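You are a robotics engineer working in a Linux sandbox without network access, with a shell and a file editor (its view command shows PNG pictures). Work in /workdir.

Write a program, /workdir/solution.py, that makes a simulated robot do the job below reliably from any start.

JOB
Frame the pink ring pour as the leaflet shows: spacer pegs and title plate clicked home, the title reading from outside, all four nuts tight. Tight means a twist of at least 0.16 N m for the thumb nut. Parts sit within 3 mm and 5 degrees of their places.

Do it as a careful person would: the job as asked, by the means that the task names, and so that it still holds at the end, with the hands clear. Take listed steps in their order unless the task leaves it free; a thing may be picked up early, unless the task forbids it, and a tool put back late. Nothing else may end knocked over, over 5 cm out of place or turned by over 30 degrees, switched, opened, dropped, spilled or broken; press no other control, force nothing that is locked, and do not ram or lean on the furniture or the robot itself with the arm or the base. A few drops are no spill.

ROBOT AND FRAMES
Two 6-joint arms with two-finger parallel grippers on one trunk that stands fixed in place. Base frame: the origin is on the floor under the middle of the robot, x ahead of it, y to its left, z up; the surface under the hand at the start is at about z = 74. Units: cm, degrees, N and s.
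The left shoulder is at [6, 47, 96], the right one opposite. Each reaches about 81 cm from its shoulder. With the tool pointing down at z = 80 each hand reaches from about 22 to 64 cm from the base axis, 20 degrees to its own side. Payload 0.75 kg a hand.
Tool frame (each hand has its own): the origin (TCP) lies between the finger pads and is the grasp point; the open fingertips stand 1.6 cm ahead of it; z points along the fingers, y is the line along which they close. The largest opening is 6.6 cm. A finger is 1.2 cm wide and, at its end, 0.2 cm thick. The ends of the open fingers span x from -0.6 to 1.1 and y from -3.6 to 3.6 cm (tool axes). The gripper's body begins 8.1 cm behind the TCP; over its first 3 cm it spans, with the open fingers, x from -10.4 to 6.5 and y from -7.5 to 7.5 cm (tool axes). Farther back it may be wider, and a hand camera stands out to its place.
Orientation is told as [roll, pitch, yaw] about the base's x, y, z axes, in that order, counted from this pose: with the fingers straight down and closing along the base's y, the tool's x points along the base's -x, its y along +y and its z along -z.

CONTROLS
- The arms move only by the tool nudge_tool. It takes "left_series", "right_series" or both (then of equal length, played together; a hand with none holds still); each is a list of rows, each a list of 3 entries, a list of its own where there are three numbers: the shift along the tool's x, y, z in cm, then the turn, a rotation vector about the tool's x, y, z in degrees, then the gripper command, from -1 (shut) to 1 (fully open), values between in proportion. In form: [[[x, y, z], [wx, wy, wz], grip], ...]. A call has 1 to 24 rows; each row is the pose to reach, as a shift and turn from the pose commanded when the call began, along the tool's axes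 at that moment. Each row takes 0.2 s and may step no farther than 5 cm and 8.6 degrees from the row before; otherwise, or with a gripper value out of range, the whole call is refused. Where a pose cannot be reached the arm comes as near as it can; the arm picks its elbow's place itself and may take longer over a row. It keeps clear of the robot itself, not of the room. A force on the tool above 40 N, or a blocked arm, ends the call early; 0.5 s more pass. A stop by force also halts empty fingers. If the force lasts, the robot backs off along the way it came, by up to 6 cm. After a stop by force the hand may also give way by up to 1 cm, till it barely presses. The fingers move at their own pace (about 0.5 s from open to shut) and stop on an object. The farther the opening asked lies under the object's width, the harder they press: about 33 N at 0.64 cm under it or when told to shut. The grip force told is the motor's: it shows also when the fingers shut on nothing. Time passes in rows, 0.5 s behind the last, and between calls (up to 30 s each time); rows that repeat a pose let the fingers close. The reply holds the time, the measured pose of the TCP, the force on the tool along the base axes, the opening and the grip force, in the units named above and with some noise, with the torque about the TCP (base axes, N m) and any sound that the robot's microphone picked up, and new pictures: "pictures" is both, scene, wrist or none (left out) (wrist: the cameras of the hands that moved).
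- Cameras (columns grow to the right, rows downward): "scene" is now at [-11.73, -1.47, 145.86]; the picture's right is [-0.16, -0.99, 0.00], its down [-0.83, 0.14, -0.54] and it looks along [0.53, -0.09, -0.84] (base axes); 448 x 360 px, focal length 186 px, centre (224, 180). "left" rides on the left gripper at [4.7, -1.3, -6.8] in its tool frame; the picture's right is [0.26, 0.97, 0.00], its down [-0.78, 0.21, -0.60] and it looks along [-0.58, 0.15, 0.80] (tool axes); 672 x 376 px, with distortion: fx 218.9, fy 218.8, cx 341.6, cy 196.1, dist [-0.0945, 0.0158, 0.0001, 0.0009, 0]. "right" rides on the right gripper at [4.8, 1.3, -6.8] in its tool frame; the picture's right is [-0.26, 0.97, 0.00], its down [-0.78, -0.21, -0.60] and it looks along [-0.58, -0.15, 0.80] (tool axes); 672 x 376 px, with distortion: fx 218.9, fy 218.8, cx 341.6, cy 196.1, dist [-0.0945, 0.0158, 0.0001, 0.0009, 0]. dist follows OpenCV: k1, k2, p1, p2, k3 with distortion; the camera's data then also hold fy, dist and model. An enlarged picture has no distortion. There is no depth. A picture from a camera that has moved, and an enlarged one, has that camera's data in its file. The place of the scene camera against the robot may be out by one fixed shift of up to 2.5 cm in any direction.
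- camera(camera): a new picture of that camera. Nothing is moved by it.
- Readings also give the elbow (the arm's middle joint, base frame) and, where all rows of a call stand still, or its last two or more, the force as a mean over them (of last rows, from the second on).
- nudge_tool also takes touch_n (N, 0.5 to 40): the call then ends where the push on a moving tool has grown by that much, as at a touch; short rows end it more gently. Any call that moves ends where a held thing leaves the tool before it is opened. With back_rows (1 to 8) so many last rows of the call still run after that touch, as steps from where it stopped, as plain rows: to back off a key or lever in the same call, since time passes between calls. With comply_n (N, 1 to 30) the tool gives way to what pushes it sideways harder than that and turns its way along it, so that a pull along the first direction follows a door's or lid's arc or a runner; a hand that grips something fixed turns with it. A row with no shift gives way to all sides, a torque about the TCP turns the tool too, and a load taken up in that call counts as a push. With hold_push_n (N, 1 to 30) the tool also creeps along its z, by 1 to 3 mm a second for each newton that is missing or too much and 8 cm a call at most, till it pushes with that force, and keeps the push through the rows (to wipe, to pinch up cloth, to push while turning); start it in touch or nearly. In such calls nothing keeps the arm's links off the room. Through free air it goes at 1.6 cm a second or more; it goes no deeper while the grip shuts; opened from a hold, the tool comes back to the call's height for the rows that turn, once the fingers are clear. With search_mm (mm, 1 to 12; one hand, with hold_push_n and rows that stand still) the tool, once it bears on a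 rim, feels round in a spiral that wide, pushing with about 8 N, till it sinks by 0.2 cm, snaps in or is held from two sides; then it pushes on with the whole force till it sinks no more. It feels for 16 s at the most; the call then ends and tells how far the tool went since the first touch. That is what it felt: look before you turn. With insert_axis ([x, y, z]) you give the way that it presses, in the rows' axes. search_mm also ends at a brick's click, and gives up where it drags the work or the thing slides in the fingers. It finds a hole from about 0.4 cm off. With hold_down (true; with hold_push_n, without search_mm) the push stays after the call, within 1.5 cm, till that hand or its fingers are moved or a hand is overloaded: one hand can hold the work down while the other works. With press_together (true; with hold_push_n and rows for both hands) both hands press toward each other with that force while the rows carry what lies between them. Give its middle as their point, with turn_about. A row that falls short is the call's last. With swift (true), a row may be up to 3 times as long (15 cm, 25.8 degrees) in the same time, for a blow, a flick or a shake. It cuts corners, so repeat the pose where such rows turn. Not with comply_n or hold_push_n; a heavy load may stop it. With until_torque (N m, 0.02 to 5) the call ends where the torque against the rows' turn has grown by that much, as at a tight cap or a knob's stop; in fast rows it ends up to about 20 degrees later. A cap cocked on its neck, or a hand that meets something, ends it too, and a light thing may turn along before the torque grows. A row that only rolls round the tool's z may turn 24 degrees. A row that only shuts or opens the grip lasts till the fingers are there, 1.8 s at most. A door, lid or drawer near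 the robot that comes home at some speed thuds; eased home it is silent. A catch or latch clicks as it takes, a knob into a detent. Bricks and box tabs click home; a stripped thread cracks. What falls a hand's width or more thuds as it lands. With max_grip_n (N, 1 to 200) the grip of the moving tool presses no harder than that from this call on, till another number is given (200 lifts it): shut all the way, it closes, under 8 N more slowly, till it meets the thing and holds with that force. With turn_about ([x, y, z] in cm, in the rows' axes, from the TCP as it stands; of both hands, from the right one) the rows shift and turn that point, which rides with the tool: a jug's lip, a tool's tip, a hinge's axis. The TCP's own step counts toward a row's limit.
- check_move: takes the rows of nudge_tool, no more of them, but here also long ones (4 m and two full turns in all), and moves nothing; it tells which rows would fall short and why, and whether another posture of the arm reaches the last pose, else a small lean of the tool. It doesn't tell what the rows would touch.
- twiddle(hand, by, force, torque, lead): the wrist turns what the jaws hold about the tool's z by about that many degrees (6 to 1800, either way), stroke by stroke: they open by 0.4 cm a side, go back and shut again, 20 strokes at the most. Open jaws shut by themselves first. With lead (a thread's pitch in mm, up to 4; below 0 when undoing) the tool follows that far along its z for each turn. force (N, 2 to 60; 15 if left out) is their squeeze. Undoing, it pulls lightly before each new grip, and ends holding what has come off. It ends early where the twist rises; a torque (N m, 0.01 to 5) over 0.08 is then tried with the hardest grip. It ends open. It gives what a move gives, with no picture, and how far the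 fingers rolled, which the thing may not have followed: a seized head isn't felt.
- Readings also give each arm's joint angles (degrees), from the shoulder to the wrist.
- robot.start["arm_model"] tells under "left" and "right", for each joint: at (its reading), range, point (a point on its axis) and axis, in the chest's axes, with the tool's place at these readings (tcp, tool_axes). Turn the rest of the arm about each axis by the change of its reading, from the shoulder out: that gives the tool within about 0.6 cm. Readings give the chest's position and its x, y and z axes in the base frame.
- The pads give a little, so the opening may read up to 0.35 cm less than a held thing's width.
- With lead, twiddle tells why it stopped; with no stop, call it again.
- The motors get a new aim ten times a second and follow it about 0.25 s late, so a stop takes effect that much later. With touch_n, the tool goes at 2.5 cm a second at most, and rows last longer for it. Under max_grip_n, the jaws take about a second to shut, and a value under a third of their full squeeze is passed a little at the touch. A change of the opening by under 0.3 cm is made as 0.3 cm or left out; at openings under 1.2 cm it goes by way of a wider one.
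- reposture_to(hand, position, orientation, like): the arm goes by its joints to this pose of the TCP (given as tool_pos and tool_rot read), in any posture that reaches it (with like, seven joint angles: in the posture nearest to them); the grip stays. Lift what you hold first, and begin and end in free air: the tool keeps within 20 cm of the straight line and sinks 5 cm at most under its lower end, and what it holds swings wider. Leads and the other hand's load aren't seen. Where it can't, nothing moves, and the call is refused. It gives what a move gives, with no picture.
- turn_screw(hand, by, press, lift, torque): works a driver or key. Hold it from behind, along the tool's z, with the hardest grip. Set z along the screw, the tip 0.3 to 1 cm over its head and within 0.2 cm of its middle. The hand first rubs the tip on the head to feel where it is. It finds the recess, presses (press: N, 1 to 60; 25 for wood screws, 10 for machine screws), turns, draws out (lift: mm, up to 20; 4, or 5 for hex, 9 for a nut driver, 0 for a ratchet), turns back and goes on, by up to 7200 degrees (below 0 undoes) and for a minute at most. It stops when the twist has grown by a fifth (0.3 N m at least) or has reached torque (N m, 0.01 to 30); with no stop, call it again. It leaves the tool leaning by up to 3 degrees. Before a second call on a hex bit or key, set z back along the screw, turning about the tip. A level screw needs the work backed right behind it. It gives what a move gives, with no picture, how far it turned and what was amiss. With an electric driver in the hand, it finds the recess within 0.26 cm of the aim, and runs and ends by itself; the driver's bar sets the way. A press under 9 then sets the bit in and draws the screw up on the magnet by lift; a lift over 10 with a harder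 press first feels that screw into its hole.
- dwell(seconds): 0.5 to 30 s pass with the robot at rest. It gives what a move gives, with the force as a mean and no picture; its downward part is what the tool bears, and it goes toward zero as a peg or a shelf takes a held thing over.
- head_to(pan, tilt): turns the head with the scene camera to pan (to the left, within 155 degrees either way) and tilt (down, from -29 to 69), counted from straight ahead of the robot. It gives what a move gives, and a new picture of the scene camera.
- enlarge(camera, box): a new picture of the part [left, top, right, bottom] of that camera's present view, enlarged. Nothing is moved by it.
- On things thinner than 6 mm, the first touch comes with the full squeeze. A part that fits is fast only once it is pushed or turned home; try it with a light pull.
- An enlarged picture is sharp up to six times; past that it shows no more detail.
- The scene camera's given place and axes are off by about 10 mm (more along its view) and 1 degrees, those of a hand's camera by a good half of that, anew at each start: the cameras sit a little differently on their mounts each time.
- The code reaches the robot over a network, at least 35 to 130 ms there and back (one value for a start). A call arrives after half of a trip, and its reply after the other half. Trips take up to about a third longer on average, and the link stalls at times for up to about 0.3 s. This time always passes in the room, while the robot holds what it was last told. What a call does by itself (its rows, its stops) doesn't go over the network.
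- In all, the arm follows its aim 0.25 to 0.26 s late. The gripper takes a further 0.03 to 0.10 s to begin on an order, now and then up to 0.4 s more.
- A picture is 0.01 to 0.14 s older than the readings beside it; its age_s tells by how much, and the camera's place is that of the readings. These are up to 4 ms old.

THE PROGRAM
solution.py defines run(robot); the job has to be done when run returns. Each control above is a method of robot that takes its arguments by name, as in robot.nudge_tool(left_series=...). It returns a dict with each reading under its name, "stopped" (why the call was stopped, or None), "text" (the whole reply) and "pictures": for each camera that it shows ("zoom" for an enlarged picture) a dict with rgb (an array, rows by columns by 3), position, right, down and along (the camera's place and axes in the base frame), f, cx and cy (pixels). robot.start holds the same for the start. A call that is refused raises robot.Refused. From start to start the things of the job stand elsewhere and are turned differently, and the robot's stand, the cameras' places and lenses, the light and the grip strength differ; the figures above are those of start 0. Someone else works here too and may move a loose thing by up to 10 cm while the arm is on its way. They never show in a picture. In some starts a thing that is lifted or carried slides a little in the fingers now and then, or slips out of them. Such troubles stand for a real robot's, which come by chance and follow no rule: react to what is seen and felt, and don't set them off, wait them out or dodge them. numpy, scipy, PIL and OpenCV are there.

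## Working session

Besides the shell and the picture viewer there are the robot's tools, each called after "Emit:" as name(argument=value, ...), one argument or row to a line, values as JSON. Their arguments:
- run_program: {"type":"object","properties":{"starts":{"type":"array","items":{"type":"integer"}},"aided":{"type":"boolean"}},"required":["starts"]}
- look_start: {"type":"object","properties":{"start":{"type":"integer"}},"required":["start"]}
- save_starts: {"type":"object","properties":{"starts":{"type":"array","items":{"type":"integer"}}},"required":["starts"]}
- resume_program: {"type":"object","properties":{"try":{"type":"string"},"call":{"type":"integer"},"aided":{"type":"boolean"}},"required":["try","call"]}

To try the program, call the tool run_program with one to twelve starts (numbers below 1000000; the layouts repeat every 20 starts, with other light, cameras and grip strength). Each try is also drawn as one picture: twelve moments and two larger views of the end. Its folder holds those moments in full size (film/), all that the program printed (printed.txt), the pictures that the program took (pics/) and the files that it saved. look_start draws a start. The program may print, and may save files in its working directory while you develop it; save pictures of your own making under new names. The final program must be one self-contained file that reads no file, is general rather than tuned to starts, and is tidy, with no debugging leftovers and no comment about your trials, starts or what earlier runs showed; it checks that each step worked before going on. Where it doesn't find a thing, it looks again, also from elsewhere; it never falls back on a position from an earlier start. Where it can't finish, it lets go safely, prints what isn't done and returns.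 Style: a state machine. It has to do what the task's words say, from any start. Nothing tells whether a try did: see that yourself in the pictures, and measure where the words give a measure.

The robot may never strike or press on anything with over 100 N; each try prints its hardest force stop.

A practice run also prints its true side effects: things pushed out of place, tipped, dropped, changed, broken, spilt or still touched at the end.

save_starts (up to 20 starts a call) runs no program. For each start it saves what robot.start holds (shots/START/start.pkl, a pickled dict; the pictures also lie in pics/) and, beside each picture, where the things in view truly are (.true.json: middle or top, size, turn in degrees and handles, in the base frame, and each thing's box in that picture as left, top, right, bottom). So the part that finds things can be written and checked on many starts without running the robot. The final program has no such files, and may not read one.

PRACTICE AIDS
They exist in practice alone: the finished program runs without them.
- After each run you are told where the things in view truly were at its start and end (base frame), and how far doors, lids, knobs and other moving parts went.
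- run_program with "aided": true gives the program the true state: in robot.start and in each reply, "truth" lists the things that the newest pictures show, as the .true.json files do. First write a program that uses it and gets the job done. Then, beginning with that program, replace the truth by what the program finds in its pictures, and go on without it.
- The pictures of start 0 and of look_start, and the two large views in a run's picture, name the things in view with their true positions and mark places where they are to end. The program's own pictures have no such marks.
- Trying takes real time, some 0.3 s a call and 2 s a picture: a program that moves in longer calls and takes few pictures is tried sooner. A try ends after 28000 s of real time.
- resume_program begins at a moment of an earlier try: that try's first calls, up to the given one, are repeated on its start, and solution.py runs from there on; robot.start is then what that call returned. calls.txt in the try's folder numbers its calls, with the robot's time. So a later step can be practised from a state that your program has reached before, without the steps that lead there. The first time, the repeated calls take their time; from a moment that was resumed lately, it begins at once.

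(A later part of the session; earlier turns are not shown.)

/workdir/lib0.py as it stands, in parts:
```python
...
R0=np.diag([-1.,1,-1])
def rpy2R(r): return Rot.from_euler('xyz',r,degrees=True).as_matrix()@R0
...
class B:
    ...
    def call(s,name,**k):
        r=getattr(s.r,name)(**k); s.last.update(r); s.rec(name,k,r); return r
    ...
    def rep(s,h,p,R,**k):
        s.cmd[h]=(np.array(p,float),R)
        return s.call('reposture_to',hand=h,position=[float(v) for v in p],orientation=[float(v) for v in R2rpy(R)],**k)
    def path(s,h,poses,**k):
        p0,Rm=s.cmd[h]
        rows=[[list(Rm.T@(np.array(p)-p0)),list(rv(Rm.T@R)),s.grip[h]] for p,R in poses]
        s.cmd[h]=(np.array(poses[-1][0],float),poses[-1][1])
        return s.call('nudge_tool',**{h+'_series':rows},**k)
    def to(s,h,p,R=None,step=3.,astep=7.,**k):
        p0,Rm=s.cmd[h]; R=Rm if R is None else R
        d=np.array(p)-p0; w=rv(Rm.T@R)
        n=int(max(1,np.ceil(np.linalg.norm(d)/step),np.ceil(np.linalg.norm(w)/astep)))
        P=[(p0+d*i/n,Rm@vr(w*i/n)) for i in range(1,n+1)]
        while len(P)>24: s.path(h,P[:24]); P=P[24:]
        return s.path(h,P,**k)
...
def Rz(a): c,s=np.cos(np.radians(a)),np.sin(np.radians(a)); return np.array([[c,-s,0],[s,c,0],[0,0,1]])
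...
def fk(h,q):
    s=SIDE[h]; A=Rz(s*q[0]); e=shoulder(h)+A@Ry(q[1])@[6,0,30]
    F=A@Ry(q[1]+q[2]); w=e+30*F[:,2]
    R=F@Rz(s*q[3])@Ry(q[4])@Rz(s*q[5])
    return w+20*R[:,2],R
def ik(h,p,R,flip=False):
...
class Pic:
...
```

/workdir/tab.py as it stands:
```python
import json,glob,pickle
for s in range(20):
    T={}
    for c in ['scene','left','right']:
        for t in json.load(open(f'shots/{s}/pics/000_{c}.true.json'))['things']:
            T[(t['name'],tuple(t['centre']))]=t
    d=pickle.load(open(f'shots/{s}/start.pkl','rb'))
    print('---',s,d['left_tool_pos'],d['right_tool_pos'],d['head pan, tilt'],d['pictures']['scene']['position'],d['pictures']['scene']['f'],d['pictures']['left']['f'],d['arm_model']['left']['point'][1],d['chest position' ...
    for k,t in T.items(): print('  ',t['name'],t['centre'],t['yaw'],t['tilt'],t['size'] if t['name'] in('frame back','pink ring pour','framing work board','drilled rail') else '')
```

```bash
cd /workdir && python3 tab.py | head -80; cat t5.py; ls shots/0 shots/0/pics; cat shots/0/pics/*scene*.true.json | head -120
```

```text
--- 0 [35.08, 3.9, 99.63] [40.69, -29.95, 100.98] [-9.3, 57.5] [-11.73  -1.47 145.86] 185.7 218.9 [6.0, 47.0, 0.0] [0.02, 0.01, 96.02]
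   frame back [46.8, -11.0, 77.0] -90.0 0 [22.0, 22.0, 4.9]
   pink ring pour [49.8, 12.5, 77.9] -90.0 0 [15.2, 15.2, 1.8]
   drilled rail [48.8, -49.9, 75.9] 172.0 10 [22.0, 2.4, 2.8]
   plain rail [48.7, -27.0, 76.0] 180.0 0 
   plain rail [48.7, -32.6, 76.0] 180.0 180 
   plain rail [48.7, -43.8, 76.0] 180.0 180 
   spacer peg [37.8, 23.2, 75.9] 96.0 0 
   spacer peg [31.6, 27.6, 75.3] -103.0 0 
   spacer peg [30.9, 5.4, 75.9] -122.0 0 
   spacer peg [31.8, 0.9, 75.9] -92.0 0 
   thumb nut [28.8, -32.0, 75.2] 134.0 0 
   thumb nut [28.9, -25.2, 75.2] 63.0 0 
   thumb nut [34.0, -49.7, 74.9] -66.0 25 
   thumb nut [30.2, -49.6, 75.0] -162.0 27 
   title plate [31.0, -18.4, 75.1] 66.0 0 
   framing work board [45.0, -11.0, 75.5] -90.0 0 [76.0, 33.5, 3.0]
--- 1 [32.35, 26.58, 105.96] [33.81, -9.98, 101.51] [8.1, 44.6] [ -9.79   1.56 148.15] 200.5 218.9 [6.0, 47.0, 0.0] [-0.0, 0.0, 96.01]
   frame back [45.8, 10.3, 77.0] -90.0 0 [22.0, 22.0, 4.9]
   pink ring pour [48.5, 33.8, 77.9] -90.0 0 [15.2, 15.2, 1.8]
   drilled rail [47.9, -16.9, 76.0] -180.0 0 [22.0, 2.4, 2.8]
   plain rail [47.8, -5.7, 76.0] -180.0 0 
   plain rail [47.9, -11.3, 76.0] -180.0 180 
   plain rail [48.0, -22.5, 76.0] -180.0 180 
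   spacer peg [33.1, 27.2, 75.8] 41.0 34 
   spacer peg [35.6, 47.5, 75.9] -104.0 0 
   spacer peg [28.7, 47.5, 75.9] -8.0 0 
   spacer peg [28.8, 18.5, 75.9] 110.0 0 
   thumb nut [28.0, -3.6, 75.2] -128.0 0 
   thumb nut [36.1, -30.2, 74.6] 81.0 0 
   thumb nut [32.2, -13.7, 75.2] -67.0 0 
   thumb nut [30.8, -21.5, 75.2] -91.0 0 
   title plate [30.4, 2.9, 75.1] -15.0 0 
   framing work board [44.0, 10.2, 75.5] -90.0 0 [76.0, 33.5, 3.0]
--- 2 [28.06, 7.28, 107.08] [35.21, -22.44, 101.47] [-1.1, 60.8] [-12.17  -0.17 145.37] 189.3 218.9 [6.0, 47.0, 0.0] [-0.0, -0.02, 96.01]
   frame back [46.8, -6.0, 77.0] -90.0 0 [22.0, 22.0, 4.9]
   pink ring pour [49.7, 17.5, 77.9] -90.0 0 [15.2, 15.2, 1.8]
   drilled rail [48.8, -33.2, 76.0] -180.0 0 [22.0, 2.4, 2.8]
   plain rail [48.8, -22.0, 76.0] -180.0 0 
   plain rail [48.8, -27.6, 76.0] -180.0 180 
   plain rail [48.8, -38.8, 76.0] -180.0 180 
   spacer peg [30.8, 6.7, 75.9] -129.0 0 
   spacer peg [42.0, 32.3, 75.3] 30.0 0 
   spacer peg [30.8, 16.7, 75.9] 145.0 0 
   spacer peg [34.4, 21.7, 75.8] -53.0 36 
   thumb nut [30.0, -20.0, 75.2] 71.0 0 
   thumb nut [46.1, -45.3, 74.6] -128.0 0 
   thumb nut [31.7, -13.2, 75.2] -54.0 0 
   thumb nut [31.0, -45.3, 74.6] 6.0 0 
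   title plate [30.6, -1.7, 75.1] -98.0 46 
   framing work board [45.0, -6.0, 75.5] -90.0 0 [76.0, 33.5, 3.0]
--- 3 [37.33, 18.62, 100.71] [37.52, -18.24, 98.12] [-3.5, 56.2] [-11.4   -0.58 146.08] 195.1 218.9 [6.0, 47.0, 0.0] [0.03, 0.02, 96.0]
   frame back [46.8, -6.0, 77.0] -90.0 0 [22.0, 22.0, 4.9]
   pink ring pour [49.7, 17.5, 77.9] -90.0 0 [15.2, 15.2, 1.8]
   drilled rail [48.8, -33.2, 76.0] -180.0 0 [22.0, 2.4, 2.8]
   plain rail [48.8, -22.0, 76.0] -180.0 0 
   plain rail [48.8, -27.6, 76.0] -180.0 180 
   plain rail [48.8, -38.8, 76.0] -180.0 180 
   spacer peg [39.3, 18.7, 75.8] -108.0 33 
   spacer peg [30.3, 13.8, 75.9] -114.0 0 
   spacer peg [32.6, 7.8, 75.9] -77.0 0 
   spacer peg [50.2, 29.1, 75.9] 11.0 0 
   thumb nut [29.0, -34.2, 75.2] -9.0 0 
   thumb nut [33.4, -32.2, 75.2] 48.0 0 
   thumb nut [31.6, -14.8, 75.2] -71.0 0 
   thumb nut [41.6, -45.2, 74.6] 6.0 0 
   title plate [30.5, -9.3, 75.2] 102.0 47 
   framing work board [45.0, -6.0, 75.5] -90.0 0 [76.0, 33.5, 3.0]
--- 4 [28.38, 5.55, 107.52] [34.57, -23.52, 105.48] [-13.4, 58.3] [-11.97  -2.08 145.75] 219.0 218.9 [6.0, 47.0, 0.0] [0.0, 0.01, 95.99]
   frame back [51.1, -10.6, 77.0] -90.0 0 [22.0, 22.0, 4.9]
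   pink ring pour [53.9, 12.9, 77.9] -90.0 0 [15.2, 15.2, 1.8]
   drilled rail [53.3, -37.8, 76.0] -180.0 0 [22.0, 2.4, 2.8]
   plain rail [53.2, -26.6, 76.0] -180.0 0 
   plain rail [53.2, -32.2, 76.0] -180.0 180 
   plain rail [53.3, -43.4, 76.0] -180.0 180 
   spacer peg [50.6, 25.4, 75.9] -123.0 0 
   spacer peg [42.0, 24.7, 75.9] -61.0 0 
   spacer peg [36.5, 9.0, 75.9] -152.0 0 
   spacer peg [35.5, 3.9, 75.9] 158.0 0 
   thumb nut [34.0, -42.5, 75.2] 43.0 0 
from lib0 import *
import glob
X=[]
for f in glob.glob('runs/010_*/log.pkl')+['runs/009_start0/log.pkl']:
  L=pickle.load(open(f,'rb'))
  for k in range(3,len(L)):
    e=L[k]
    if e['name']!='nudge_tool': continue
    h='left' if 'left_series' in e['args'] else 'right'
    if 'reach' in e['text'] or (e['tag'] and e['tag']!='app2'): continue
    p,R=e['cmd'][h]; qc=ik(h,p,R); q=ik(h,e[h+'_tool_pos'],rpy2R(e[h+'_tool_rot']))
    rows=e['args'][h+'_series']; p0,R0_=L[k-1]['cmd'][h]
    pr=rows[-2] if len(rows)>1 else [[0,0,0],[0,0,0]]
    qp=ik(h,p0+R0_@pr[0],R0_@vr(pr[1]))
    if qc is None or qp is None or q is None: continue
    X.append((f,h,qc,q-qc,qc-qp,np.array(e[h+'_contact_force']),np.array(e[h+'_torque']),len(rows)))
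print(len(X))
def geo(h,q):
    s=SIDE[h]; A=Rz(s*q[0]); e=shoulder(h)+A@Ry(q[1])@[6,0,30]; F=A@Ry(q[1]+q[2]); w=e+30*F[:,2]; G=F@Rz(s*q[3]); p,R=fk(h,q)
    ax=np.array([s*A[:,2],A[:,1],A[:,1],s*F[:,2],G[:,1],s*R[:,2]]); pt=np.array([shoulder(h),shoulder(h),e,w,w,w])
    return ax,pt,e,w,p,R
for j in range(6):
    A=[];y=[];tau=[];G=[]
    for f,h,qc,d,mv,F,T,n in X:
        if abs(mv[j])<1.5: continue
        ax,pt,e,w,p,R=geo(h,qc+d); g=lambda P:np.cross(P-pt[j],[0,0,-1])@ax[j]/30
        A.append([1,np.sign(mv[j]),g(e)*(j<2),g(w)*(j<3),g(w+R@[0,0,10])-g(w)]); y.append(d[j]); tau.append((np.cross(p-pt[j],F)/100+T)@ax[j]); G.append(f+h)
    A=np.array(A);y=np.array(y);tau=np.array(tau); c=np.linalg.lstsq(A,y,rcond=None)[0]; r=y-A@c
    A2=A.copy(); A2[:,1]=tau; c2=np.linalg.lstsq(A2,y,rcond=None)[0]
    print(j,len(y),c,'rms %.2f'%r.std(),'| with tau',c2,'rms %.2f'%(y-A2@c2).std(),'tau/sign %.2f'%np.mean(tau*A[:,1]))
    print('    fr per arm',np.array([np.mean((y-A@c+A[:,1]*c[1])[np.array(G)==g]*A[np.array(G)==g,1]) for g in sorted(set(G))]))
shots/0:
pics
start.pkl

shots/0/pics:
000_left.json
000_left.png
000_left.true.json
000_right.json
000_right.png
000_right.true.json
000_scene.json
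000_scene.png
000_scene.true.json
{"time_s": 0.0, "things": [{"name": "frame back", "centre": [46.8, -11.0, 77.0], "size": [22.0, 22.0, 4.9], "yaw": -90.0, "tilt": 0, "foot_top_z": [74.6, 79.5], "box": [203, 133, 255, 179]}, {"name": "pink ring pour", "centre": [49.8, 12.5, 77.9], "size": [15.2, 15.2, 1.8], "yaw": -90.0, "tilt": 0, "foot_top_z": [77.0, 78.8], "box": [160, 140, 195, 171]}, {"name": "drilled rail", "centre": [48.8, -49.9, 75.9], "size": [22.0, 2.4, 2.8], "yaw": 172.0, "tilt": 10, "foot_top_z": [74.0, 77.7], "box": [293, 127, 310, 160]}, {"name": "plain rail", "centre": [48.7, -27.0, 76.0], "size": [22.0, 2.4, 2.8], "yaw": 180.0, "tilt": 0, "foot_top_z": [74.6, 77.4], "box": [250, 132, 267, 167]}, {"name": "plain rail", "centre": [48.7, -32.6, 76.0], "size": [22.0, 2.4, 2.8], "yaw": 180.0, "tilt": 180, "foot_top_z": [74.6, 77.4], "box": [261, 129, 279, 164]}, {"name": "plain rail", "centre": [48.7, -43.8, 76.0], "size": [22.0, 2.4, 2.8], "yaw": 180.0, "tilt": 180, "foot_top_z": [74.6, 77.4], "box": [281, 126, 302, 160]}, {"name": "spacer peg", "centre": [37.8, 23.2, 75.9], "size": [2.6, 2.6, 2.6], "yaw": 96.0, "tilt": 0, "foot_top_z": [74.6, 77.2], "box": [152, 179, 159, 185]}, {"name": "spacer peg", "centre": [31.6, 27.6, 75.3], "size": [2.6, 2.6, 2.6], "yaw": -103.0, "tilt": 0, "foot_top_z": [74.0, 76.6], "box": [142, 193, 148, 199]}, {"name": "spacer peg", "centre": [30.9, 5.4, 75.9], "size": [2.6, 2.6, 2.6], "yaw": -122.0, "tilt": 0, "foot_top_z": [74.6, 77.2], "box": [193, 186, 199, 192]}, {"name": "spacer peg", "centre": [31.8, 0.9, 75.9], "size": [2.6, 2.6, 2.6], "yaw": -92.0, "tilt": 0, "foot_top_z": [74.6, 77.2]}, {"name": "thumb nut", "centre": [28.8, -32.0, 75.2], "size": [2.0, 2.0, 1.2], "yaw": 134.0, "tilt": 0, "foot_top_z": [74.6, 75.8]}, {"name":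 "thumb nut", "centre": [28.9, -25.2, 75.2], "size": [2.0, 2.0, 1.2], "yaw": 63.0, "tilt": 0, "foot_top_z": [74.6, 75.8]}, {"name": "thumb nut", "centre": [34.0, -49.7, 74.9], "size": [2.0, 2.0, 1.2], "yaw": -66.0, "tilt": 25, "foot_top_z": [73.8, 76.0]}, {"name": "thumb nut", "centre": [30.2, -49.6, 75.0], "size": [2.0, 2.0, 1.2], "yaw": -162.0, "tilt": 27, "foot_top_z": [73.8, 76.1]}, {"name": "title plate", "centre": [31.0, -18.4, 75.1], "size": [5.8, 1.6, 1.1], "yaw": 66.0, "tilt": 0, "foot_top_z": [74.6, 75.7], "box": [243, 178, 256, 184]}, {"name": "framing work board", "centre": [45.0, -11.0, 75.5], "size": [76.0, 33.5, 3.0], "yaw": -90.0, "tilt": 0, "foot_top_z": [74.0, 77.0], "box": [147, 127, 317, 204]}]}Traceback (most recent call last):
  File "/workdir/tab.py", line 9, in <module>
    for k,t in T.items(): print('  ',t['name'],t['centre'],t['yaw'],t['tilt'],t['size'] if t['name'] in('frame back','pink ring pour','framing work board','drilled rail') else '')
                          ~~~~~^^^^^^^^^^^^^^^^^^^^^^^^^^^^^^^^^^^^^^^^^^^^^^^^^^^^^^^^^^^^^^^^^^^^^^^^^^^^^^^^^^^^^^^^^^^^^^^^^^^^^^^^^^^^^^^^^^^^^^^^^^^^^^^^^^^^^^^^^^^^^^^^^^^^
BrokenPipeError: [Errno 32] Broken pipe
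```

View /workdir/start0/pics/000_scene.png

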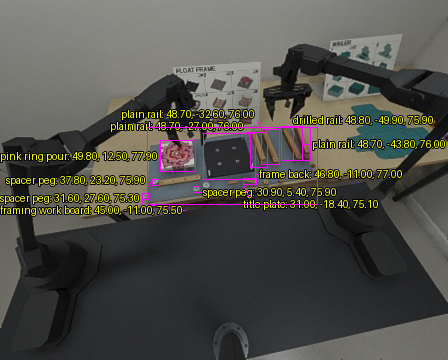

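```bash
cd /workdir && ls v | head -80; ls runs; cat solution.py | tail -50; cat t3.py t4.py
```

```text
a.png
002_start1
003_start1
004_start1
005_start1
006_start1
007_start1
008_start0
009_start0
010_start1
010_start12
010_start18
010_start2
010_start4
010_start8
def run(robot):
    b=B(robot)
    try: main(b)
    finally: b.save()
SIDE={'left':-1,'right':1}
def Ry(a): c,s=np.cos(np.radians(a)),np.sin(np.radians(a)); return np.array([[c,0,s],[0,1,0],[-s,0,c]])
def Rz(a): c,s=np.cos(np.radians(a)),np.sin(np.radians(a)); return np.array([[c,-s,0],[s,c,0],[0,0,1]])
def Rx(a): c,s=np.cos(np.radians(a)),np.sin(np.radians(a)); return np.array([[1,0,0],[0,c,-s],[0,s,c]])
def shoulder(h): return np.array([6,-47.*SIDE[h],96])
def fk(h,q):
    s=SIDE[h]; A=Rz(s*q[0]); e=shoulder(h)+A@Ry(q[1])@[6,0,30]
    F=A@Ry(q[1]+q[2]); w=e+30*F[:,2]
    R=F@Rz(s*q[3])@Ry(q[4])@Rz(s*q[5])
    return w+20*R[:,2],R
def ik(h,p,R,flip=False):
    s=SIDE[h]; w=np.array(p)-20*R[:,2]-shoulder(h)
    a=np.degrees(np.arctan2(w[1],w[0])); r=np.hypot(w[0],w[1]); d=np.linalg.norm(w); U=np.hypot(6,30)
    c=(d*d-U*U-900)/(60*U)
    if abs(c)>1: return None
    e=np.arccos(c); off=np.degrees(np.arctan2(6,30))
    q2=np.degrees(np.arctan2(r,w[2])-np.arctan2(30*np.sin(e),U+30*np.cos(e)))-off; q4=np.degrees(e)+off
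    M=(Rz(a)@Ry(q2+q4)).T@R; f=-1 if flip else 1
    q6=f*np.degrees(np.arccos(np.clip(M[2,2],-1,1)))
    q5=np.degrees(np.arctan2(f*M[1,2],f*M[0,2])); q7=np.degrees(np.arctan2(f*M[2,1],-f*M[2,0]))
    return np.array([s*a,q2,q4,s*q5,q6,s*q7])
def aim(az,tilt,spin):
    "tool leaning by tilt towards azimuth az; spin = yaw"
    ax=np.array([np.sin(np.radians(az)),-np.cos(np.radians(az)),0])
    return vr(ax*tilt)@Rz(spin)@R0
def main(b):
    T={t['name']:t for t in b.r.start['truth']}
    c=np.array(T['frame back']['centre']); c[2]=75.4
    rng=np.random.default_rng(int(abs(c[1])*10))
    for h in('left','right'): b.rep(h,[25,-45*SIDE[h],102],R0)
    pic=b.call('head_to',pan=float(np.degrees(np.arctan2(c[1],c[0]+5))),tilt=50)['pictures']['scene']
    for dy in(30,0,-30):
        u,v=proj(pic,c+[-2,dy,0])[0]
        b.call('enlarge',camera='scene',box=[int(u-50),int(v-40),int(u+50),int(v+40)])
    for h in('left','right'):
        n=0
        while n<12:
            az0=np.degrees(np.arctan2(*(c-shoulder(h))[[1,0]]))
            R=aim(az0+rng.uniform(-40,40),rng.choice([0,0,15,30]),az0*.5+rng.uniform(-70,70))
            look=R@[-.4,0,.92]
            p=c+[rng.uniform(-6,6),rng.uniform(-6,6),0]-look/-look[2]*rng.uniform(9,20)
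            q=ik(h,p,R)
            if q is None or q[2]<30 or q[4]>118 or q[4]<25 or abs(q[5])>160: continue
            n+=1
            b.to(h,p+[0,0,2],R,step=4,astep=8); b.to(h,p,R,pictures='wrist')
        b.to(h,[25,-45*SIDE[h],102],R0,step=4,astep=8)
from lib0 import *
from scipy.optimize import least_squares
D=pickle.load(open('cal.pkl','rb'))
for h in SIDE:
    M=[inv(d['Tt'])@d['Tc'] for d in D if d['h']==h]; print(h,np.mean([m[:3,3] for m in M],0).round(3).tolist(),np.std([m[:3,3] for m in M],0),Rot.from_matrix([m[:3,:3] for m in M]).mean().as_rotvec(degrees=True).round(3).tolist())
for st in(2,4,8,12,18,1):
  for h in SIDE:
    d=[x for x in D if x['st']==st and x['h']==h]
    def res(x):
        out=[]
        for e in d:
            Tc=T_(*fk(h,e['q']+x[:6])[::-1])@inv(T_(*fk(h,e['q'])[::-1]))@e['Tc']@twist(x[6:12])
            E=inv(Tc)@e['F']@T_(Rz(x[12]))@inv(e['T']); out+=list(Tc[:3,:3]@E[:3,3]/.1)+list(Tc[:3,:3]@rv(E[:3,:3])/.3)
        return np.r_[out,x[:6]/3,x[6:9]/.5,x[9:12]/.6,x[12]/.3]
    s=least_squares(res,np.zeros(13)); r=s.fun[:-13].reshape(-1,6)*[.1,.1,.1,.3,.3,.3]
    print(st,h,len(d),s.x,'rms',np.sqrt((r**2).mean(0)))
from lib0 import *
L=pickle.load(open('runs/010_start4/log.pkl','rb'))
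t=[t for t in L[0]['truth'] if t['name']=='frame back'][0]; c=t['centre']
F=T_(None,[c[0],c[1],75.45]); S=frame_shape()
P=[Pic(L[k]['pictures']['zoom']) for k in(4,5,6)]
T=shift_search(P[1],S,inv(P[1].T)@F,(),60); T,i=fit_pose(P[1],S,T,sig=(3,3,3,3,3,3))
def rect(z,sc=14):
    X,Y=np.meshgrid(np.arange(24,-22,-1/sc),np.arange(46,-46,-1/sc),indexing='ij'); Q=np.stack([X,Y,0*X+z-75.45],-1); out=np.zeros(X.shape+(3,),np.uint8)
    for p in P[::2]+[P[1]]:
        uv=p.px(app(T,Q)); m=p.inside(uv,1); out[m]=p.at(uv,p.rgb)[m]
    out=out[...,::-1].copy()
    for x in range(-20,25,5): cv2.line(out,(0,(24-x)*sc),(2000,(24-x)*sc),(0,255,255),1); cv2.putText(out,str(x),(0,(24-x)*sc-2),0,.4,(0,0,255))
    for y in range(-45,46,5): cv2.line(out,((46-y)*sc,0),((46-y)*sc,2000),(0,255,255),1); cv2.putText(out,str(y),((46-y)*sc+2,12),0,.4,(0,0,255))
    return out
cv2.imwrite('v/a.png',np.vstack([rect(74.6),rect(75.7)]))
```

```bash
cd /workdir && cat > t6.py <<'E'
from lib0 import *
import sys
out=[]
for st in (2,12):
    L=pickle.load(open(f'runs/010_start{st}/log.pkl','rb'))
    P=[Pic(L[k]['pictures']['zoom']) for k in(4,5,6)]
    print(P[0].rgb.shape,P[0].f)
    out.append(np.hstack([p.rgb[...,::-1] for p in P]))
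cv2.imwrite('v/a.png',np.vstack(out))
E
python3 t6.py; python3 - <<'E'
import json
for s in range(20):
    T=json.load(open(f'/workdir/shots/{s}/pics/000_scene.true.json'))['things']
    c=[t for t in T if t['name']=='frame back'][0]['centre']
    f=lambda n:' '.join('(%.0f,%.0f%s)'%(t['centre'][0]-c[0],t['centre'][1]-c[1],',t%d z%.1f'%(t['tilt'],t['centre'][2]) if t['tilt']%180 else '') for t in T if t['name']==n)
    print(s,c[:2],'P',f('spacer peg'),'N',f('thumb nut'),'T',f('title plate'))
E
```

```text
(360, 448, 3) [848.1 848.1]
(360, 448, 3) [753.5 753.5]
0 [46.8, -11.0] P (-9,34) (-15,39) (-16,16) (-15,12) N (-18,-21) (-18,-14) (-13,-39,t25 z74.9) (-17,-39,t27 z75.0) T (-16,-7)
1 [45.8, 10.3] P (-13,17,t34 z75.8) (-10,37) (-17,37) (-17,8) N (-18,-14) (-10,-40) (-14,-24) (-15,-32) T (-15,-7)
2 [46.8, -6.0] P (-16,13) (-5,38) (-16,23) (-12,28,t36 z75.8) N (-17,-14) (-1,-39) (-15,-7) (-16,-39) T (-16,4,t46 z75.1)
3 [46.8, -6.0] P (-8,25,t33 z75.8) (-16,20) (-14,14) (3,35) N (-18,-28) (-13,-26) (-15,-9) (-5,-39) T (-16,-3,t47 z75.2)
4 [51.1, -10.6] P (-0,36) (-9,35) (-15,20) (-16,14) N (-17,-32) (-15,-12) (0,-37) (-5,-40) T (-16,2)
5 [51.8, 4.0] P (-10,13,t33 z75.8) (-10,39) (-16,21) (-16,7) N (-16,14) (-17,-15) (10,-36) (-16,-9) T (-10,21)
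6 [51.3, -8.1] P (-13,28,t33 z75.8) (-17,24) (-5,36) (-10,16) N (-14,-6) (-1,-42) (-16,-11) (-6,-42) T (-18,8)
7 [46.8, -6.0] P (-10,39) (-17,27) (-16,6) (-15,17) N (-14,-7) (-15,-32) (-6,-39,t20 z74.9) (-17,-36) T (-15,-23)
8 [46.8, 4.0] P (-8,36) (-17,31) (-14,39) (-15,24) N (-15,-11) (-7,-39,t19 z74.9) (-16,-39,t20 z74.9) (-17,-31) T (-15,7)
9 [46.8, -6.0] P (-16,22) (-17,12) (1,36) (-12,39,t33 z75.2) N (-12,-18) (-14,-11) (-17,-23) T (-11,14,t41 z75.1)
10 [46.8, -11.0] P (-16,26) (-13,21,t33 z75.8) (-17,32) (-17,-3,t33 z75.8) N (-17,10) (-18,-32) (-15,4) (-12,-33) T (-15,-9)
11 [46.8, 4.0] P (-9,13,t37 z75.9) (-15,26) (-17,35) (-18,-4) N (-17,-16) (-17,-26) (-13,-24) (-17,-35) T (-15,8)
12 [46.0, 3.0] P (-8,35) (-14,33) (-16,16) (-16,23) N (-18,-22) (-13,-38,t30 z75.0) (-18,-30) (-14,-21) T (-18,1)
13 [46.8, -11.0] P (-2,35) (-14,39) (-16,23) (-17,28) N (-16,-13) (-12,-37) (-17,-4) (-17,-29) T (-16,12)
14 [46.8, 4.0] P (-14,32) (-15,13) (-17,18) N (-16,-17) (-18,-21) (7,-39) (-11,-37) T (-14,-1,t57 z75.2)
15 [51.8, 4.0] P (-15,30) (3,35) (-13,20) (-10,39) N (-18,-13) (-13,-21) T (-16,4,t13 z75.5)
16 [46.8, -6.0] P (-17,30) (-14,26) (2,36) (-7,37) N (-16,-16) (-9,-39) (-15,4) (-12,-18) T (-15,17)
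17 [46.8, -6.0] P (-16,28) (-17,37) (-9,37) (-10,16) N (-18,-17) (-14,-6) (-14,5) T (-17,16)
18 [51.8, 9.0] P (-13,33) (-14,22) (-13,39,t33 z75.2) (-6,34) N (-13,-18) (-15,-6) (-10,-37) T (-17,2,t41 z75.1)
19 [46.8, 4.0] P (-18,24) (-15,13) (-6,37) (-17,18) N (-17,-30) (-10,-39,t20 z74.9) (-17,-37) (-15,-22) T (-18,-8)
```

View /workdir/v/a.png

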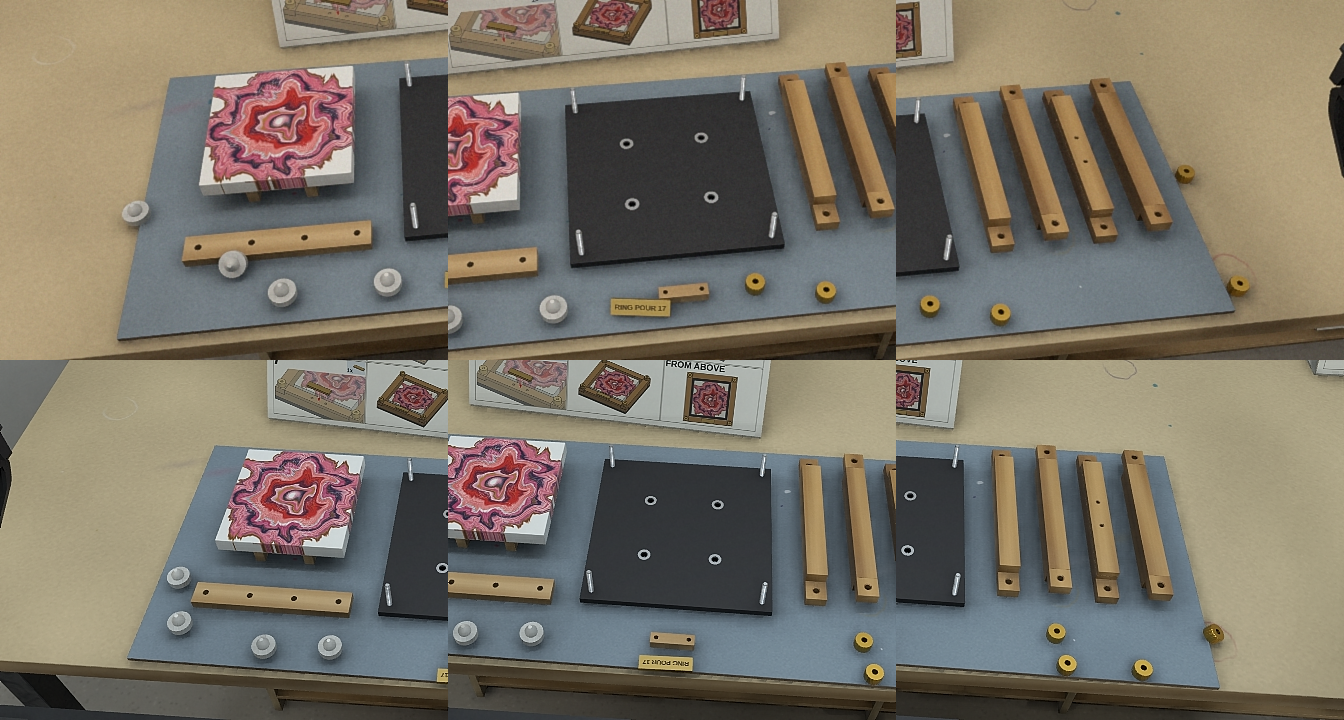

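```bash
cd /workdir && cat base0.py kin0.py vis0.py > lib0.py && cat lib0.py > solution.py && cat >> solution.py <<'E'
def main(b):
    import os
    print('can read workdir', os.path.exists('/workdir/tab.py'), os.getcwd(), os.listdir('.'))
    b.rep('left',[25,45,102],R0)
    h='right'; R=Rz(20)@R0
    b.rep(h,[42,-8,92],R)
    b.to(h,[42,-8,88],R)
    q0=ik(h,[42,-8,88],R)
    print({k:v for k,v in b.last.items() if k not in('pictures','text')})
    amp=np.array([.5,1.6,1.4,.8,.7,1.0])
    for n,cyc in((12,1),(4,1),(2,1)):
        b.tag='n%d'%n
        seq=np.r_[np.arange(1,n+1),np.arange(n-1,-n-1,-1),np.arange(-n+1,1)]/n
        for s in seq:
            b.path(h,[fk(h,q0+amp*s)])
    b.tag='dwell'
    b.call('dwell',seconds=3); b.call('dwell',seconds=10)
E
```

```text
(no output)
```

Emit:
run_program(
  starts=[2],
)

```text
start 2: the program ran to its end; ended at 80 s after 77 calls; force stops 0; side effects: none; picture: runs/011_start2/film.png
truly, at the start (base frame, cm): frame back middle [46.8, -6.0, 77.0], turned -90.0 degrees; pink ring pour middle [49.7, 17.5, 77.9], turned -90.0 degrees; drilled rail middle [48.8, -33.2, 76.0], turned -180.0 degrees; plain rail middle [48.8, -22.0, 76.0], turned -180.0 degrees; plain rail middle [48.8, -27.6, 76.0], turned -180.0 degrees; plain rail middle [48.8, -38.8, 76.0], turned -180.0 degrees; spacer peg middle [30.8, 6.7, 75.9], turned -129.0 degrees; spacer peg middle [42.0, 32.3, 75.3], turned 30.0 degrees; spacer peg middle [30.8, 16.7, 75.9], turned 145.0 degrees; spacer peg middle [34.4, 21.7, 75.8], turned -53.0 degrees; thumb nut middle [30.0, -20.0, 75.2], turned 71.0 degrees; thumb nut middle [46.1, -45.3, 74.6], turned -128.0 degrees; thumb nut middle [31.7, -13.2, 75.2], turned -54.0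 degrees; thumb nut middle [31.0, -45.3, 74.6], turned 6.0 degrees; title plate middle [30.6, -1.7, 75.1], turned -98.0 degrees; framing work board middle [45.0, -6.0, 75.5], turned -90.0 degrees
truly, at the end (base frame, cm): frame back middle [46.8, -6.0, 77.0], turned -90.0 degrees; pink ring pour middle [49.7, 17.5, 77.9], turned -90.0 degrees; drilled rail middle [48.8, -33.2, 76.0], turned -180.0 degrees; plain rail middle [48.8, -22.0, 76.0], turned -180.0 degrees; plain rail middle [48.8, -27.6, 76.0], turned -180.0 degrees; plain rail middle [48.8, -38.8, 76.0], turned -180.0 degrees; spacer peg middle [30.8, 6.7, 75.9], turned -129.0 degrees; spacer peg middle [42.0, 32.3, 75.3], turned 30.0 degrees; spacer peg middle [30.8, 16.7, 75.9], turned 145.0 degrees; spacer peg middle [34.4, 21.7, 75.8], turned -53.0 degrees; thumb nut middle [30.0, -20.0, 75.2], turned 71.0 degrees; thumb nut middle [46.1, -45.3, 74.6], turned -128.0 degrees; thumb nut middle [31.7, -13.2, 75.2], turned -54.0 degrees; title plate middle [30.6, -1.7, 75.1], turned -98.0 degrees; framing work board middle [45.0, -6.0, 75.5], turned -90.0 degrees; leaflet middle [76.3, -1.0, 87.3], turned -87.0 degrees
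can read workdir True /workdir/runs/011_start2 ['.link', 'solution.py', 'printed.txt', 'pics']
{'stopped': None, 'time_s': 4.8, 'left_tool_pos': [24.94, 44.87, 101.75], 'left_tool_rot': [0.1, 0.9, -0.2], 'left_contact_force': [2.8, -1.6, 1.2], 'left_torque': [-0.06, 0.06, 0.08], 'left_width': 6.6, 'left_gripper_force': 0.0, 'left_joint angles': [6.4, -31.2, 0.0, 127.0, 0.0, 85.2, 6.2], 'left_elbow': [-4.39, 48.2, 124.71], 'right_tool_pos': [42.01, -8.14, 87.45], 'right_tool_rot': [-0.4, 0.8, 19.6], 'right_contact_force': [0.2, -0.4, 2.0], 'right_torque': [-0.02, 0.03, -0.04], 'right_width': 6.6, 'right_gripper_force': 0.1, 'right_joint angles': [47.2, 41.0, 0.0, 63.1, 0.0, 76.8, 27.5], 'right_elbow': [22.4, -29.3, 114.7], 'chest position': [-0.0, -0.02, 96.01], 'chest axes': [[1.0, 0.0, 0.0], [0.0, 1.0, 0.0], [0.0, 0.0, 1.0]], 'head pan, tilt': [-1.1, 60.8], 'arm_model': {'left': {'at': [60.97, 21.02, 0.0, 59.07, 0.03, 101.14, 60.78], 'range': [[-175.0, 175.0], [-104.0, 70.0], [0.0, 0.0], [2.0, 178.0], [-175.0, 175.0], [-105.0, 126.0], [-175.0, 175.0]], 'point': [[6.0, 47.0, -4.8], [6.0, 47.0, 0.0], [6.0, 47.0, 0.0], [13.92, 32.73, 25.87], [23.48, 15.51, 29.31], [28.26, 6.89, 31.04], [28.15, 7.09, 20.56]], 'axis': [[0.0, 0.0, -1.0], [0.8744, 0.4853, 0.0], [0.0, 0.0, 0.0], [0.8744, 0.4853, 0.0], [-0.478, 0.8613, -0.1723], [0.8744, 0.4852, -0.0006], [0.0108, -0.0183, 0.9998]], 'slides': [False, False, False, False, False, False, False], 'tcp': [28.05, 7.26, 11.07], 'tool_axes': [[-0.9999, 0.0026, 0.0101], [0.0028, 0.9998, 0.0183], [-0.01, 0.0183, -0.9998]]}, 'right': {'at': [40.02, 5.49, 0.0, 91.9, 0.07, 83.77, 39.7], 'range': [[-175.0, 175.0], [-104.0, 70.0], [0.0, 0.0], [2.0, 178.0], [-175.0, 175.0], [-105.0, 126.0], [-175.0, 175.0]], 'point': [[6.0, -47.0, -4.81], [6.0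, -47.0, 0.0], [6.0, -47.0, 0.0], [12.74, -41.34, 29.29], [27.93, -28.59, 26.72], [35.52, -22.21, 25.44], [35.35, -22.34, 14.97]], 'axis': [[0.0, 0.0, 1.0], [-0.643, 0.7659, 0.0], [0.0, 0.0, 0.0], [-0.643, 0.7659, 0.0], [0.7595, 0.6377, -0.1285], [-0.6429, 0.7659, 0.0011], [-0.0162, -0.0121, -0.9998]], 'slides': [False, False, False, False, False, False, False], 'tcp': [35.21, -22.46, 5.47], 'tool_axes': [[-0.9999, -0.0045, 0.0154], [-0.0047, 0.9999, -0.012], [-0.0154, -0.0121, -0.9998]]}}, "right joints allow a turn about the tool's z of": [140.0, -200.0]}
```

```bash
cd /workdir && cat > t7.py <<'E'
from lib0 import *
L=pickle.load(open('runs/011_start2/log.pkl','rb'))
h='right'; q0=ik(h,[42,-8,88],Rz(20)@R0)
im=np.full((800,1200,3),255,np.uint8)
X=[]
for e in L[3:]:
    qc=ik(h,*e['cmd'][h]); q=ik(h,e[h+'_tool_pos'],rpy2R(e[h+'_tool_rot']))
    X.append((e['tag'],qc-q0,q-q0,e[h+'_contact_force'],e[h+'_torque']))
amp=np.array([.5,1.6,1.4,.8,.7,1.0])
col={'':(255,0,0),'n12':(255,0,0),'n4':(0,150,0),'n2':(0,0,255),'dwell':(0,0,0)}
for j in range(6):
    o=np.array([200+400*(j%3),200+400*(j//3)]); m=np.mean([x[2][j] for x in X])
    pts=[(o+np.array([x[1][j],-(x[2][j]-m)])/amp[j]*180).astype(int) for x in X]
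    for k in range(1,len(X)): cv2.line(im,tuple(pts[k-1]),tuple(pts[k]),col[X[k][0]],1); cv2.circle(im,tuple(pts[k]),2,col[X[k][0]],-1)
    cv2.putText(im,'J%d amp %.1f mean %.2f'%(j,amp[j],m),tuple(o-180),0,.5,(0,0,0))
cv2.imwrite('v/a.png',im)
for x in X[-12:]: print(x[0],x[1],x[2],x[3],x[4])
E
python3 t7.py
```

```text
n4 [-0.12 -0.4  -0.35 -0.2  -0.18 -0.25] [-0.28  0.3   0.12 -0.18 -0.33 -0.44] [0.0, -1.4, 1.8] [0.03, -0.06, 0.06]
n4 [ 0. -0.  0.  0.  0. -0.] [-0.27  0.42  0.76  0.14 -0.46 -0.41] [-0.3, 0.0, 1.3] [-0.03, 0.01, 0.06]
n2 [0.25 0.8  0.7  0.4  0.35 0.5 ] [0.09 1.19 1.17 0.24 0.   0.42] [1.8, 0.0, 2.2] [-0.08, -0.05, 0.06]
n2 [0.5 1.6 1.4 0.8 0.7 1. ] [0.18 2.34 1.19 0.73 0.74 0.84] [1.1, 0.0, 1.5] [0.03, -0.06, 0.11]
n2 [0.25 0.8  0.7  0.4  0.35 0.5 ] [0.15 2.29 1.25 0.44 0.43 0.79] [1.6, 1.3, -0.2] [-0.02, 0.04, -0.06]
n2 [ 0. -0.  0.  0.  0. -0.] [0.13 2.22 0.53 0.16 0.33 0.36] [-1.0, -0.1, -3.2] [0.05, 0.01, -0.08]
n2 [-0.25 -0.8  -0.7  -0.4  -0.35 -0.5 ] [ 0.03  1.47  0.08 -0.27 -0.3  -0.41] [-0.4, 0.4, -2.6] [-0.03, 0.06, -0.07]
n2 [-0.5 -1.6 -1.4 -0.8 -0.7 -1. ] [-0.22  0.79 -0.95 -0.78 -0.24 -0.43] [-0.9, -0.1, -2.4] [0.02, 0.02, -0.11]
n2 [-0.25 -0.8  -0.7  -0.4  -0.35 -0.5 ] [-0.24  0.79 -0.52 -0.55 -0.45 -0.51] [3.6, 5.2, -0.7] [0.01, -0.05, 0.01]
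n2 [ 0. -0.  0.  0.  0. -0.] [-0.2   0.83  0.17  0.05 -0.23 -0.31] [1.4, 0.7, 1.0] [-0.07, 0.0, 0.09]
dwell [ 0. -0.  0.  0.  0. -0.] [-0.21  0.84  0.3   0.15 -0.2  -0.34] [1.3, 0.4, 0.9] [-0.08, 0.01, 0.07]
dwell [ 0. -0.  0.  0.  0. -0.] [-0.19  0.92  0.46  0.15 -0.21 -0.23] [-0.4, -0.3, 1.2] [-0.03, 0.01, 0.09]
```

View /workdir/v/a.png

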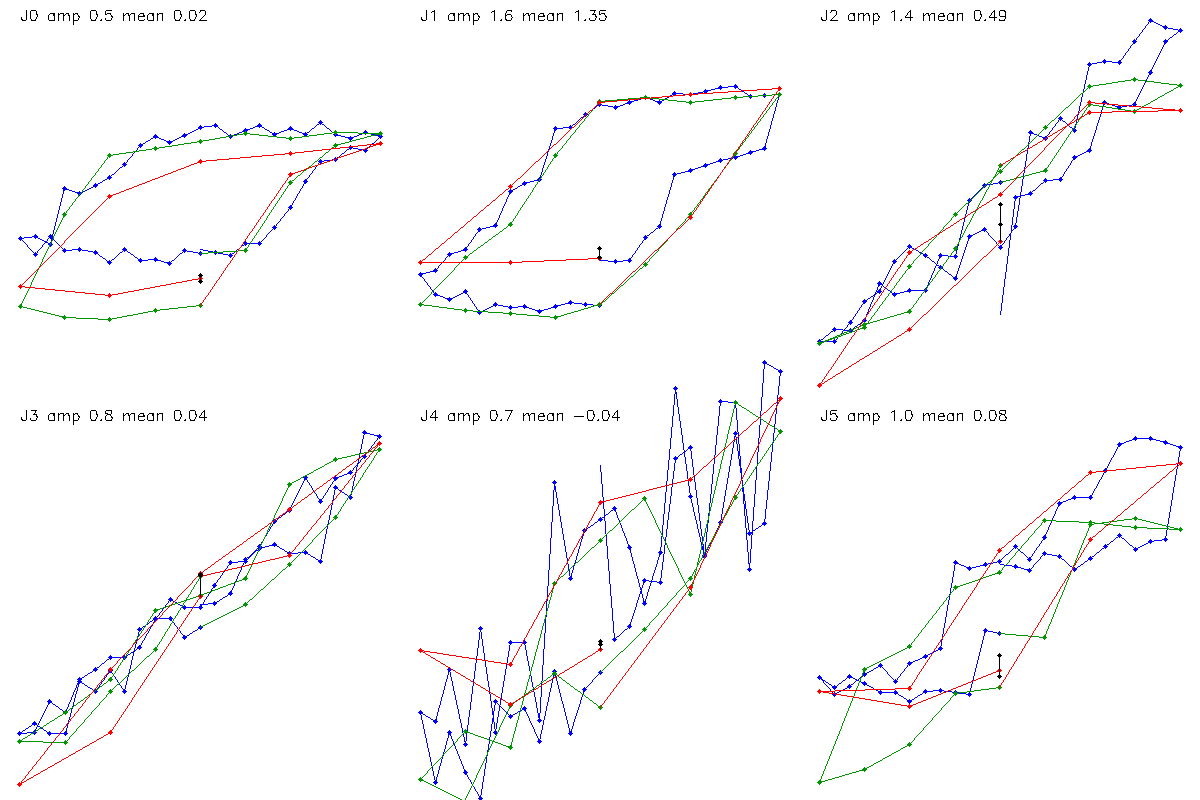

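```bash
cd /workdir && cat > t7.py <<'E'
from lib0 import *
L=pickle.load(open('runs/011_start2/log.pkl','rb'))
h='right'; q0=ik(h,[42,-8,88],Rz(20)@R0)
for e in L[3:34]:
    qc=ik(h,*e['cmd'][h]); q=ik(h,e[h+'_tool_pos'],rpy2R(e[h+'_tool_rot']))
    print(qc,np.array(e[h+'_joint angles'])[[0,1,3,4,5,6]],q,e[h+'_tool_pos'],e[h+'_tool_rot'],e['time_s'])
E
python3 t7.py
```

```text
[47.29 40.12 63.51  0.   76.36 27.29] [47.2 41.  63.1  0.  76.8 27.5] [47.17 40.94 63.12  0.02 76.84 27.57] [42.01, -8.14, 87.45] [-0.4, 0.8, 19.6] 4.8
[47.33 40.26 63.63  0.07 76.42 27.37] [47.2 41.  63.9  0.  76.2 27.5] [47.17 40.93 64.02  0.02 76.17 27.56] [41.88, -8.29, 87.0] [-0.5, 1.0, 19.6] 5.6
[47.37 40.39 63.75  0.13 76.48 27.46] [47.2 41.1 63.9  0.  76.3 27.5] [47.16 40.93 64.06  0.07 76.22 27.54] [41.85, -8.31, 86.98] [-0.5, 1.1, 19.6] 6.4
[47.42 40.52 63.86  0.2  76.54 27.54] [47.2 41.3 64.   0.3 76.5 27.5] [47.19 41.14 64.16  0.22 76.4  27.63] [41.69, -8.36, 86.74] [-0.6, 1.6, 19.5] 7.3
[47.46 40.66 63.98  0.27 76.6  27.62] [47.2 41.4 64.   0.3 76.4 27.5] [47.19 41.23 64.16  0.27 76.39 27.61] [41.67, -8.36, 86.65] [-0.6, 1.7, 19.5] 8.1
[47.5  40.79 64.1   0.33 76.65 27.71] [47.2 41.9 64.1  0.3 77.  27.5] [47.24 41.7  64.34  0.28 76.87 27.54] [41.41, -8.57, 86.15] [-1.1, 2.7, 19.6] 9.2
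[47.54 40.92 64.21  0.4  76.71 27.79] [47.3 41.9 64.2  0.3 77.  27.6] [47.29 41.73 64.39  0.24 76.91 27.6 ] [41.35, -8.58, 86.09] [-1.2, 2.8, 19.6] 10.0
[47.58 41.06 64.33  0.47 76.77 27.87] [47.3 41.9 64.5  0.3 76.6 27.6] [47.36 41.78 64.76  0.25 76.49 27.67] [41.27, -8.57, 85.86] [-1.2, 2.8, 19.6] 10.8
[47.62 41.19 64.45  0.53 76.83 27.96] [47.4 41.9 64.6  0.3 76.7 27.6] [47.42 41.83 64.72  0.21 76.62 27.73] [41.22, -8.57, 85.84] [-1.3, 2.9, 19.6] 11.7
[47.67 41.32 64.56  0.6  76.89 28.04] [47.4 42.  64.6  0.5 77.  27.7] [47.43 41.85 64.75  0.54 76.97 27.65] [41.04, -8.59, 85.81] [-1.2, 3.4, 19.6] 12.5
[47.71 41.46 64.68  0.67 76.95 28.12] [47.4 42.  64.9  0.5 76.6 27.7] [47.46 41.9  65.    0.49 76.58 27.69] [41.03, -8.58, 85.64] [-1.2, 3.3, 19.6] 13.3
[47.75 41.59 64.8   0.73 77.   28.21] [47.4 42.1 65.1  0.8 76.7 27.7] [47.45 41.93 65.24  0.78 76.62 27.71] [40.87, -8.62, 85.5] [-1.1, 3.7, 19.5] 14.2
[47.79 41.72 64.91  0.8  77.06 28.29] [47.5 42.5 65.2  0.8 77.3 28.2] [47.49 42.41 65.32  0.76 77.21 28.22] [40.62, -8.85, 85.04] [-1.7, 4.7, 19.0] 15.0
[47.75 41.59 64.8   0.73 77.   28.21] [47.5 42.6 65.2  0.7 77.3 28.2] [47.5  42.4  65.34  0.67 77.24 28.25] [40.62, -8.88, 85.04] [-1.8, 4.7, 19.0] 15.8
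[47.71 41.46 64.68  0.67 76.95 28.12] [47.5 42.6 65.2  0.6 76.5 28.2] [47.48 42.39 65.4   0.6  76.44 28.27] [40.82, -8.72, 85.0] [-1.5, 4.0, 19.0] 16.8
[47.67 41.32 64.56  0.6  76.89 28.04] [47.5 42.6 65.2  0.6 77.  28.2] [47.49 42.48 65.24  0.58 77.09 28.27] [40.71, -8.84, 85.01] [-1.8, 4.5, 19.0] 17.6
[47.62 41.19 64.45  0.53 76.83 27.96] [47.5 42.6 65.   0.5 77.  28.2] [47.53 42.47 65.08  0.47 77.09 28.24] [40.77, -8.78, 85.1] [-1.8, 4.3, 19.1] 18.4
[47.58 41.06 64.33  0.47 76.77 27.87] [47.5 42.6 65.   0.6 76.5 28. ] [47.49 42.44 65.08  0.58 76.49 28.09] [40.91, -8.62, 85.11] [-1.4, 3.8, 19.2] 19.3
[47.54 40.92 64.21  0.4  76.71 27.79] [47.5 42.5 64.9  0.5 76.7 27.9] [47.51 42.41 65.06  0.44 76.72 27.94] [40.89, -8.69, 85.15] [-1.6, 3.9, 19.4] 20.2
[47.5  40.79 64.1   0.33 76.65 27.71] [47.5 42.5 64.4  0.5 77.2 27.9] [47.49 42.42 64.55  0.39 77.14 27.94] [40.99, -8.63, 85.4] [-1.6, 3.8, 19.4] 21.0
[47.46 40.66 63.98  0.27 76.6  27.62] [47.5 42.5 64.4  0.3 76.6 27.9] [47.52 42.34 64.64  0.27 76.5  27.91] [41.13, -8.5, 85.41] [-1.4, 3.2, 19.5] 21.8
[47.42 40.52 63.86  0.2  76.54 27.54] [47.5 42.5 64.4  0.2 76.3 27.6] [47.51 42.39 64.48  0.21 76.31 27.72] [41.25, -8.42, 85.44] [-1.3, 2.9, 19.7] 22.7
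[47.37 40.39 63.75  0.13 76.48 27.46] [47.5 42.4 64.4  0.2 76.5 27.6] [47.49 42.34 64.53  0.21 76.52 27.6 ] [41.2, -8.5, 85.46] [-1.4, 3.1, 19.8] 23.5
[47.33 40.26 63.63  0.07 76.42 27.37] [47.5 42.4 63.7  0.1 76.8 27.6] [47.52 42.3  63.8   0.1  76.68 27.67] [41.42, -8.27, 85.86] [-1.2, 2.5, 19.8] 24.7
[47.29 40.12 63.51  0.   76.36 27.29] [47.5 42.4 63.6  0.  76.5 27.6] [47.51 42.33 63.64  0.   76.63 27.59] [41.51, -8.23, 85.91] [-1.2, 2.3, 19.9] 25.5
[47.25 39.99 63.4  -0.07 76.3  27.21] [47.5 42.4 63.7  0.  76.6 27.6] [47.49 42.23 63.77  0.   76.59 27.57] [41.5, -8.27, 85.93] [-1.2, 2.3, 19.9] 26.3
[47.21 39.86 63.28 -0.13 76.25 27.12] [47.5 42.2 63.6  0.1 76.4 27.5] [47.47 42.12 63.72  0.04 76.4  27.54] [41.58, -8.19, 86.06] [-1.0, 2.0, 19.9] 27.2
[47.17 39.72 63.16 -0.2  76.19 27.04] [47.5 42.2 63.4  0.  76.7 27.5] [47.49 42.11 63.4  -0.05 76.78 27.58] [41.61, -8.18, 86.23] [-1.1, 2.0, 19.9] 28.0
[47.12 39.59 63.05 -0.27 76.13 26.96] [47.5 41.8 63.4 -0.2 75.9 27. ] [47.46 41.65 63.48 -0.18 75.85 27.1 ] [41.9, -7.96, 86.6] [-0.6, 0.8, 20.4] 28.8
[47.08 39.46 62.93 -0.33 76.07 26.87] [47.4 41.7 63.4 -0.2 76.2 26.9] [47.41 41.62 63.57 -0.22 76.16 27.06] [41.85, -8.11, 86.59] [-0.8, 1.1, 20.4] 29.7
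[47.04 39.32 62.81 -0.4  76.01 26.79] [47.4 41.7 63.4 -0.2 76.3 26.9] [47.37 41.54 63.64 -0.22 76.16 27.02] [41.86, -8.15, 86.62] [-0.8, 1.1, 20.4] 30.5
```

```bash
cd /workdir && cat lib0.py > solution.py && cat >> solution.py <<'E'
def main(b):
    b.rep('left',[25,45,102],R0)
    h='right'; R=Rz(20)@R0
    b.rep(h,[42,-8,92],R)
    b.to(h,[42,-8,88],R)
    q0=ik(h,[42,-8,88],R)
    r=b.call('check_move',right_series=[[[0,0,0],[0,0,0],1]]); print(r)
    r=b.call('camera',camera='right'); print({k:v for k,v in r.items() if k!='pictures'}); print({k:v for k,v in r['pictures']['right'].items() if k!='rgb'})
    for dq in([0,0,0,0,.5,0],[0,1,1,0,0,0],[0,-2,-2,0,0,0]):
        r=b.path(h,[fk(h,q0+np.array(dq))]); print('move',r['time_s'],r[h+'_joint angles'],r[h+'_tool_pos'])
        for i in range(10):
            r=b.call('camera',camera='right'); p=r['pictures']['right']; print(r.get('time_s'),p['position'],p['along'],p.get('age_s'))
        for i in range(5):
            r=b.call('dwell',seconds=.5); print(r['time_s'],r[h+'_joint angles'],r[h+'_tool_pos'],r[h+'_contact_force'])
E
```

```text
(no output)
```

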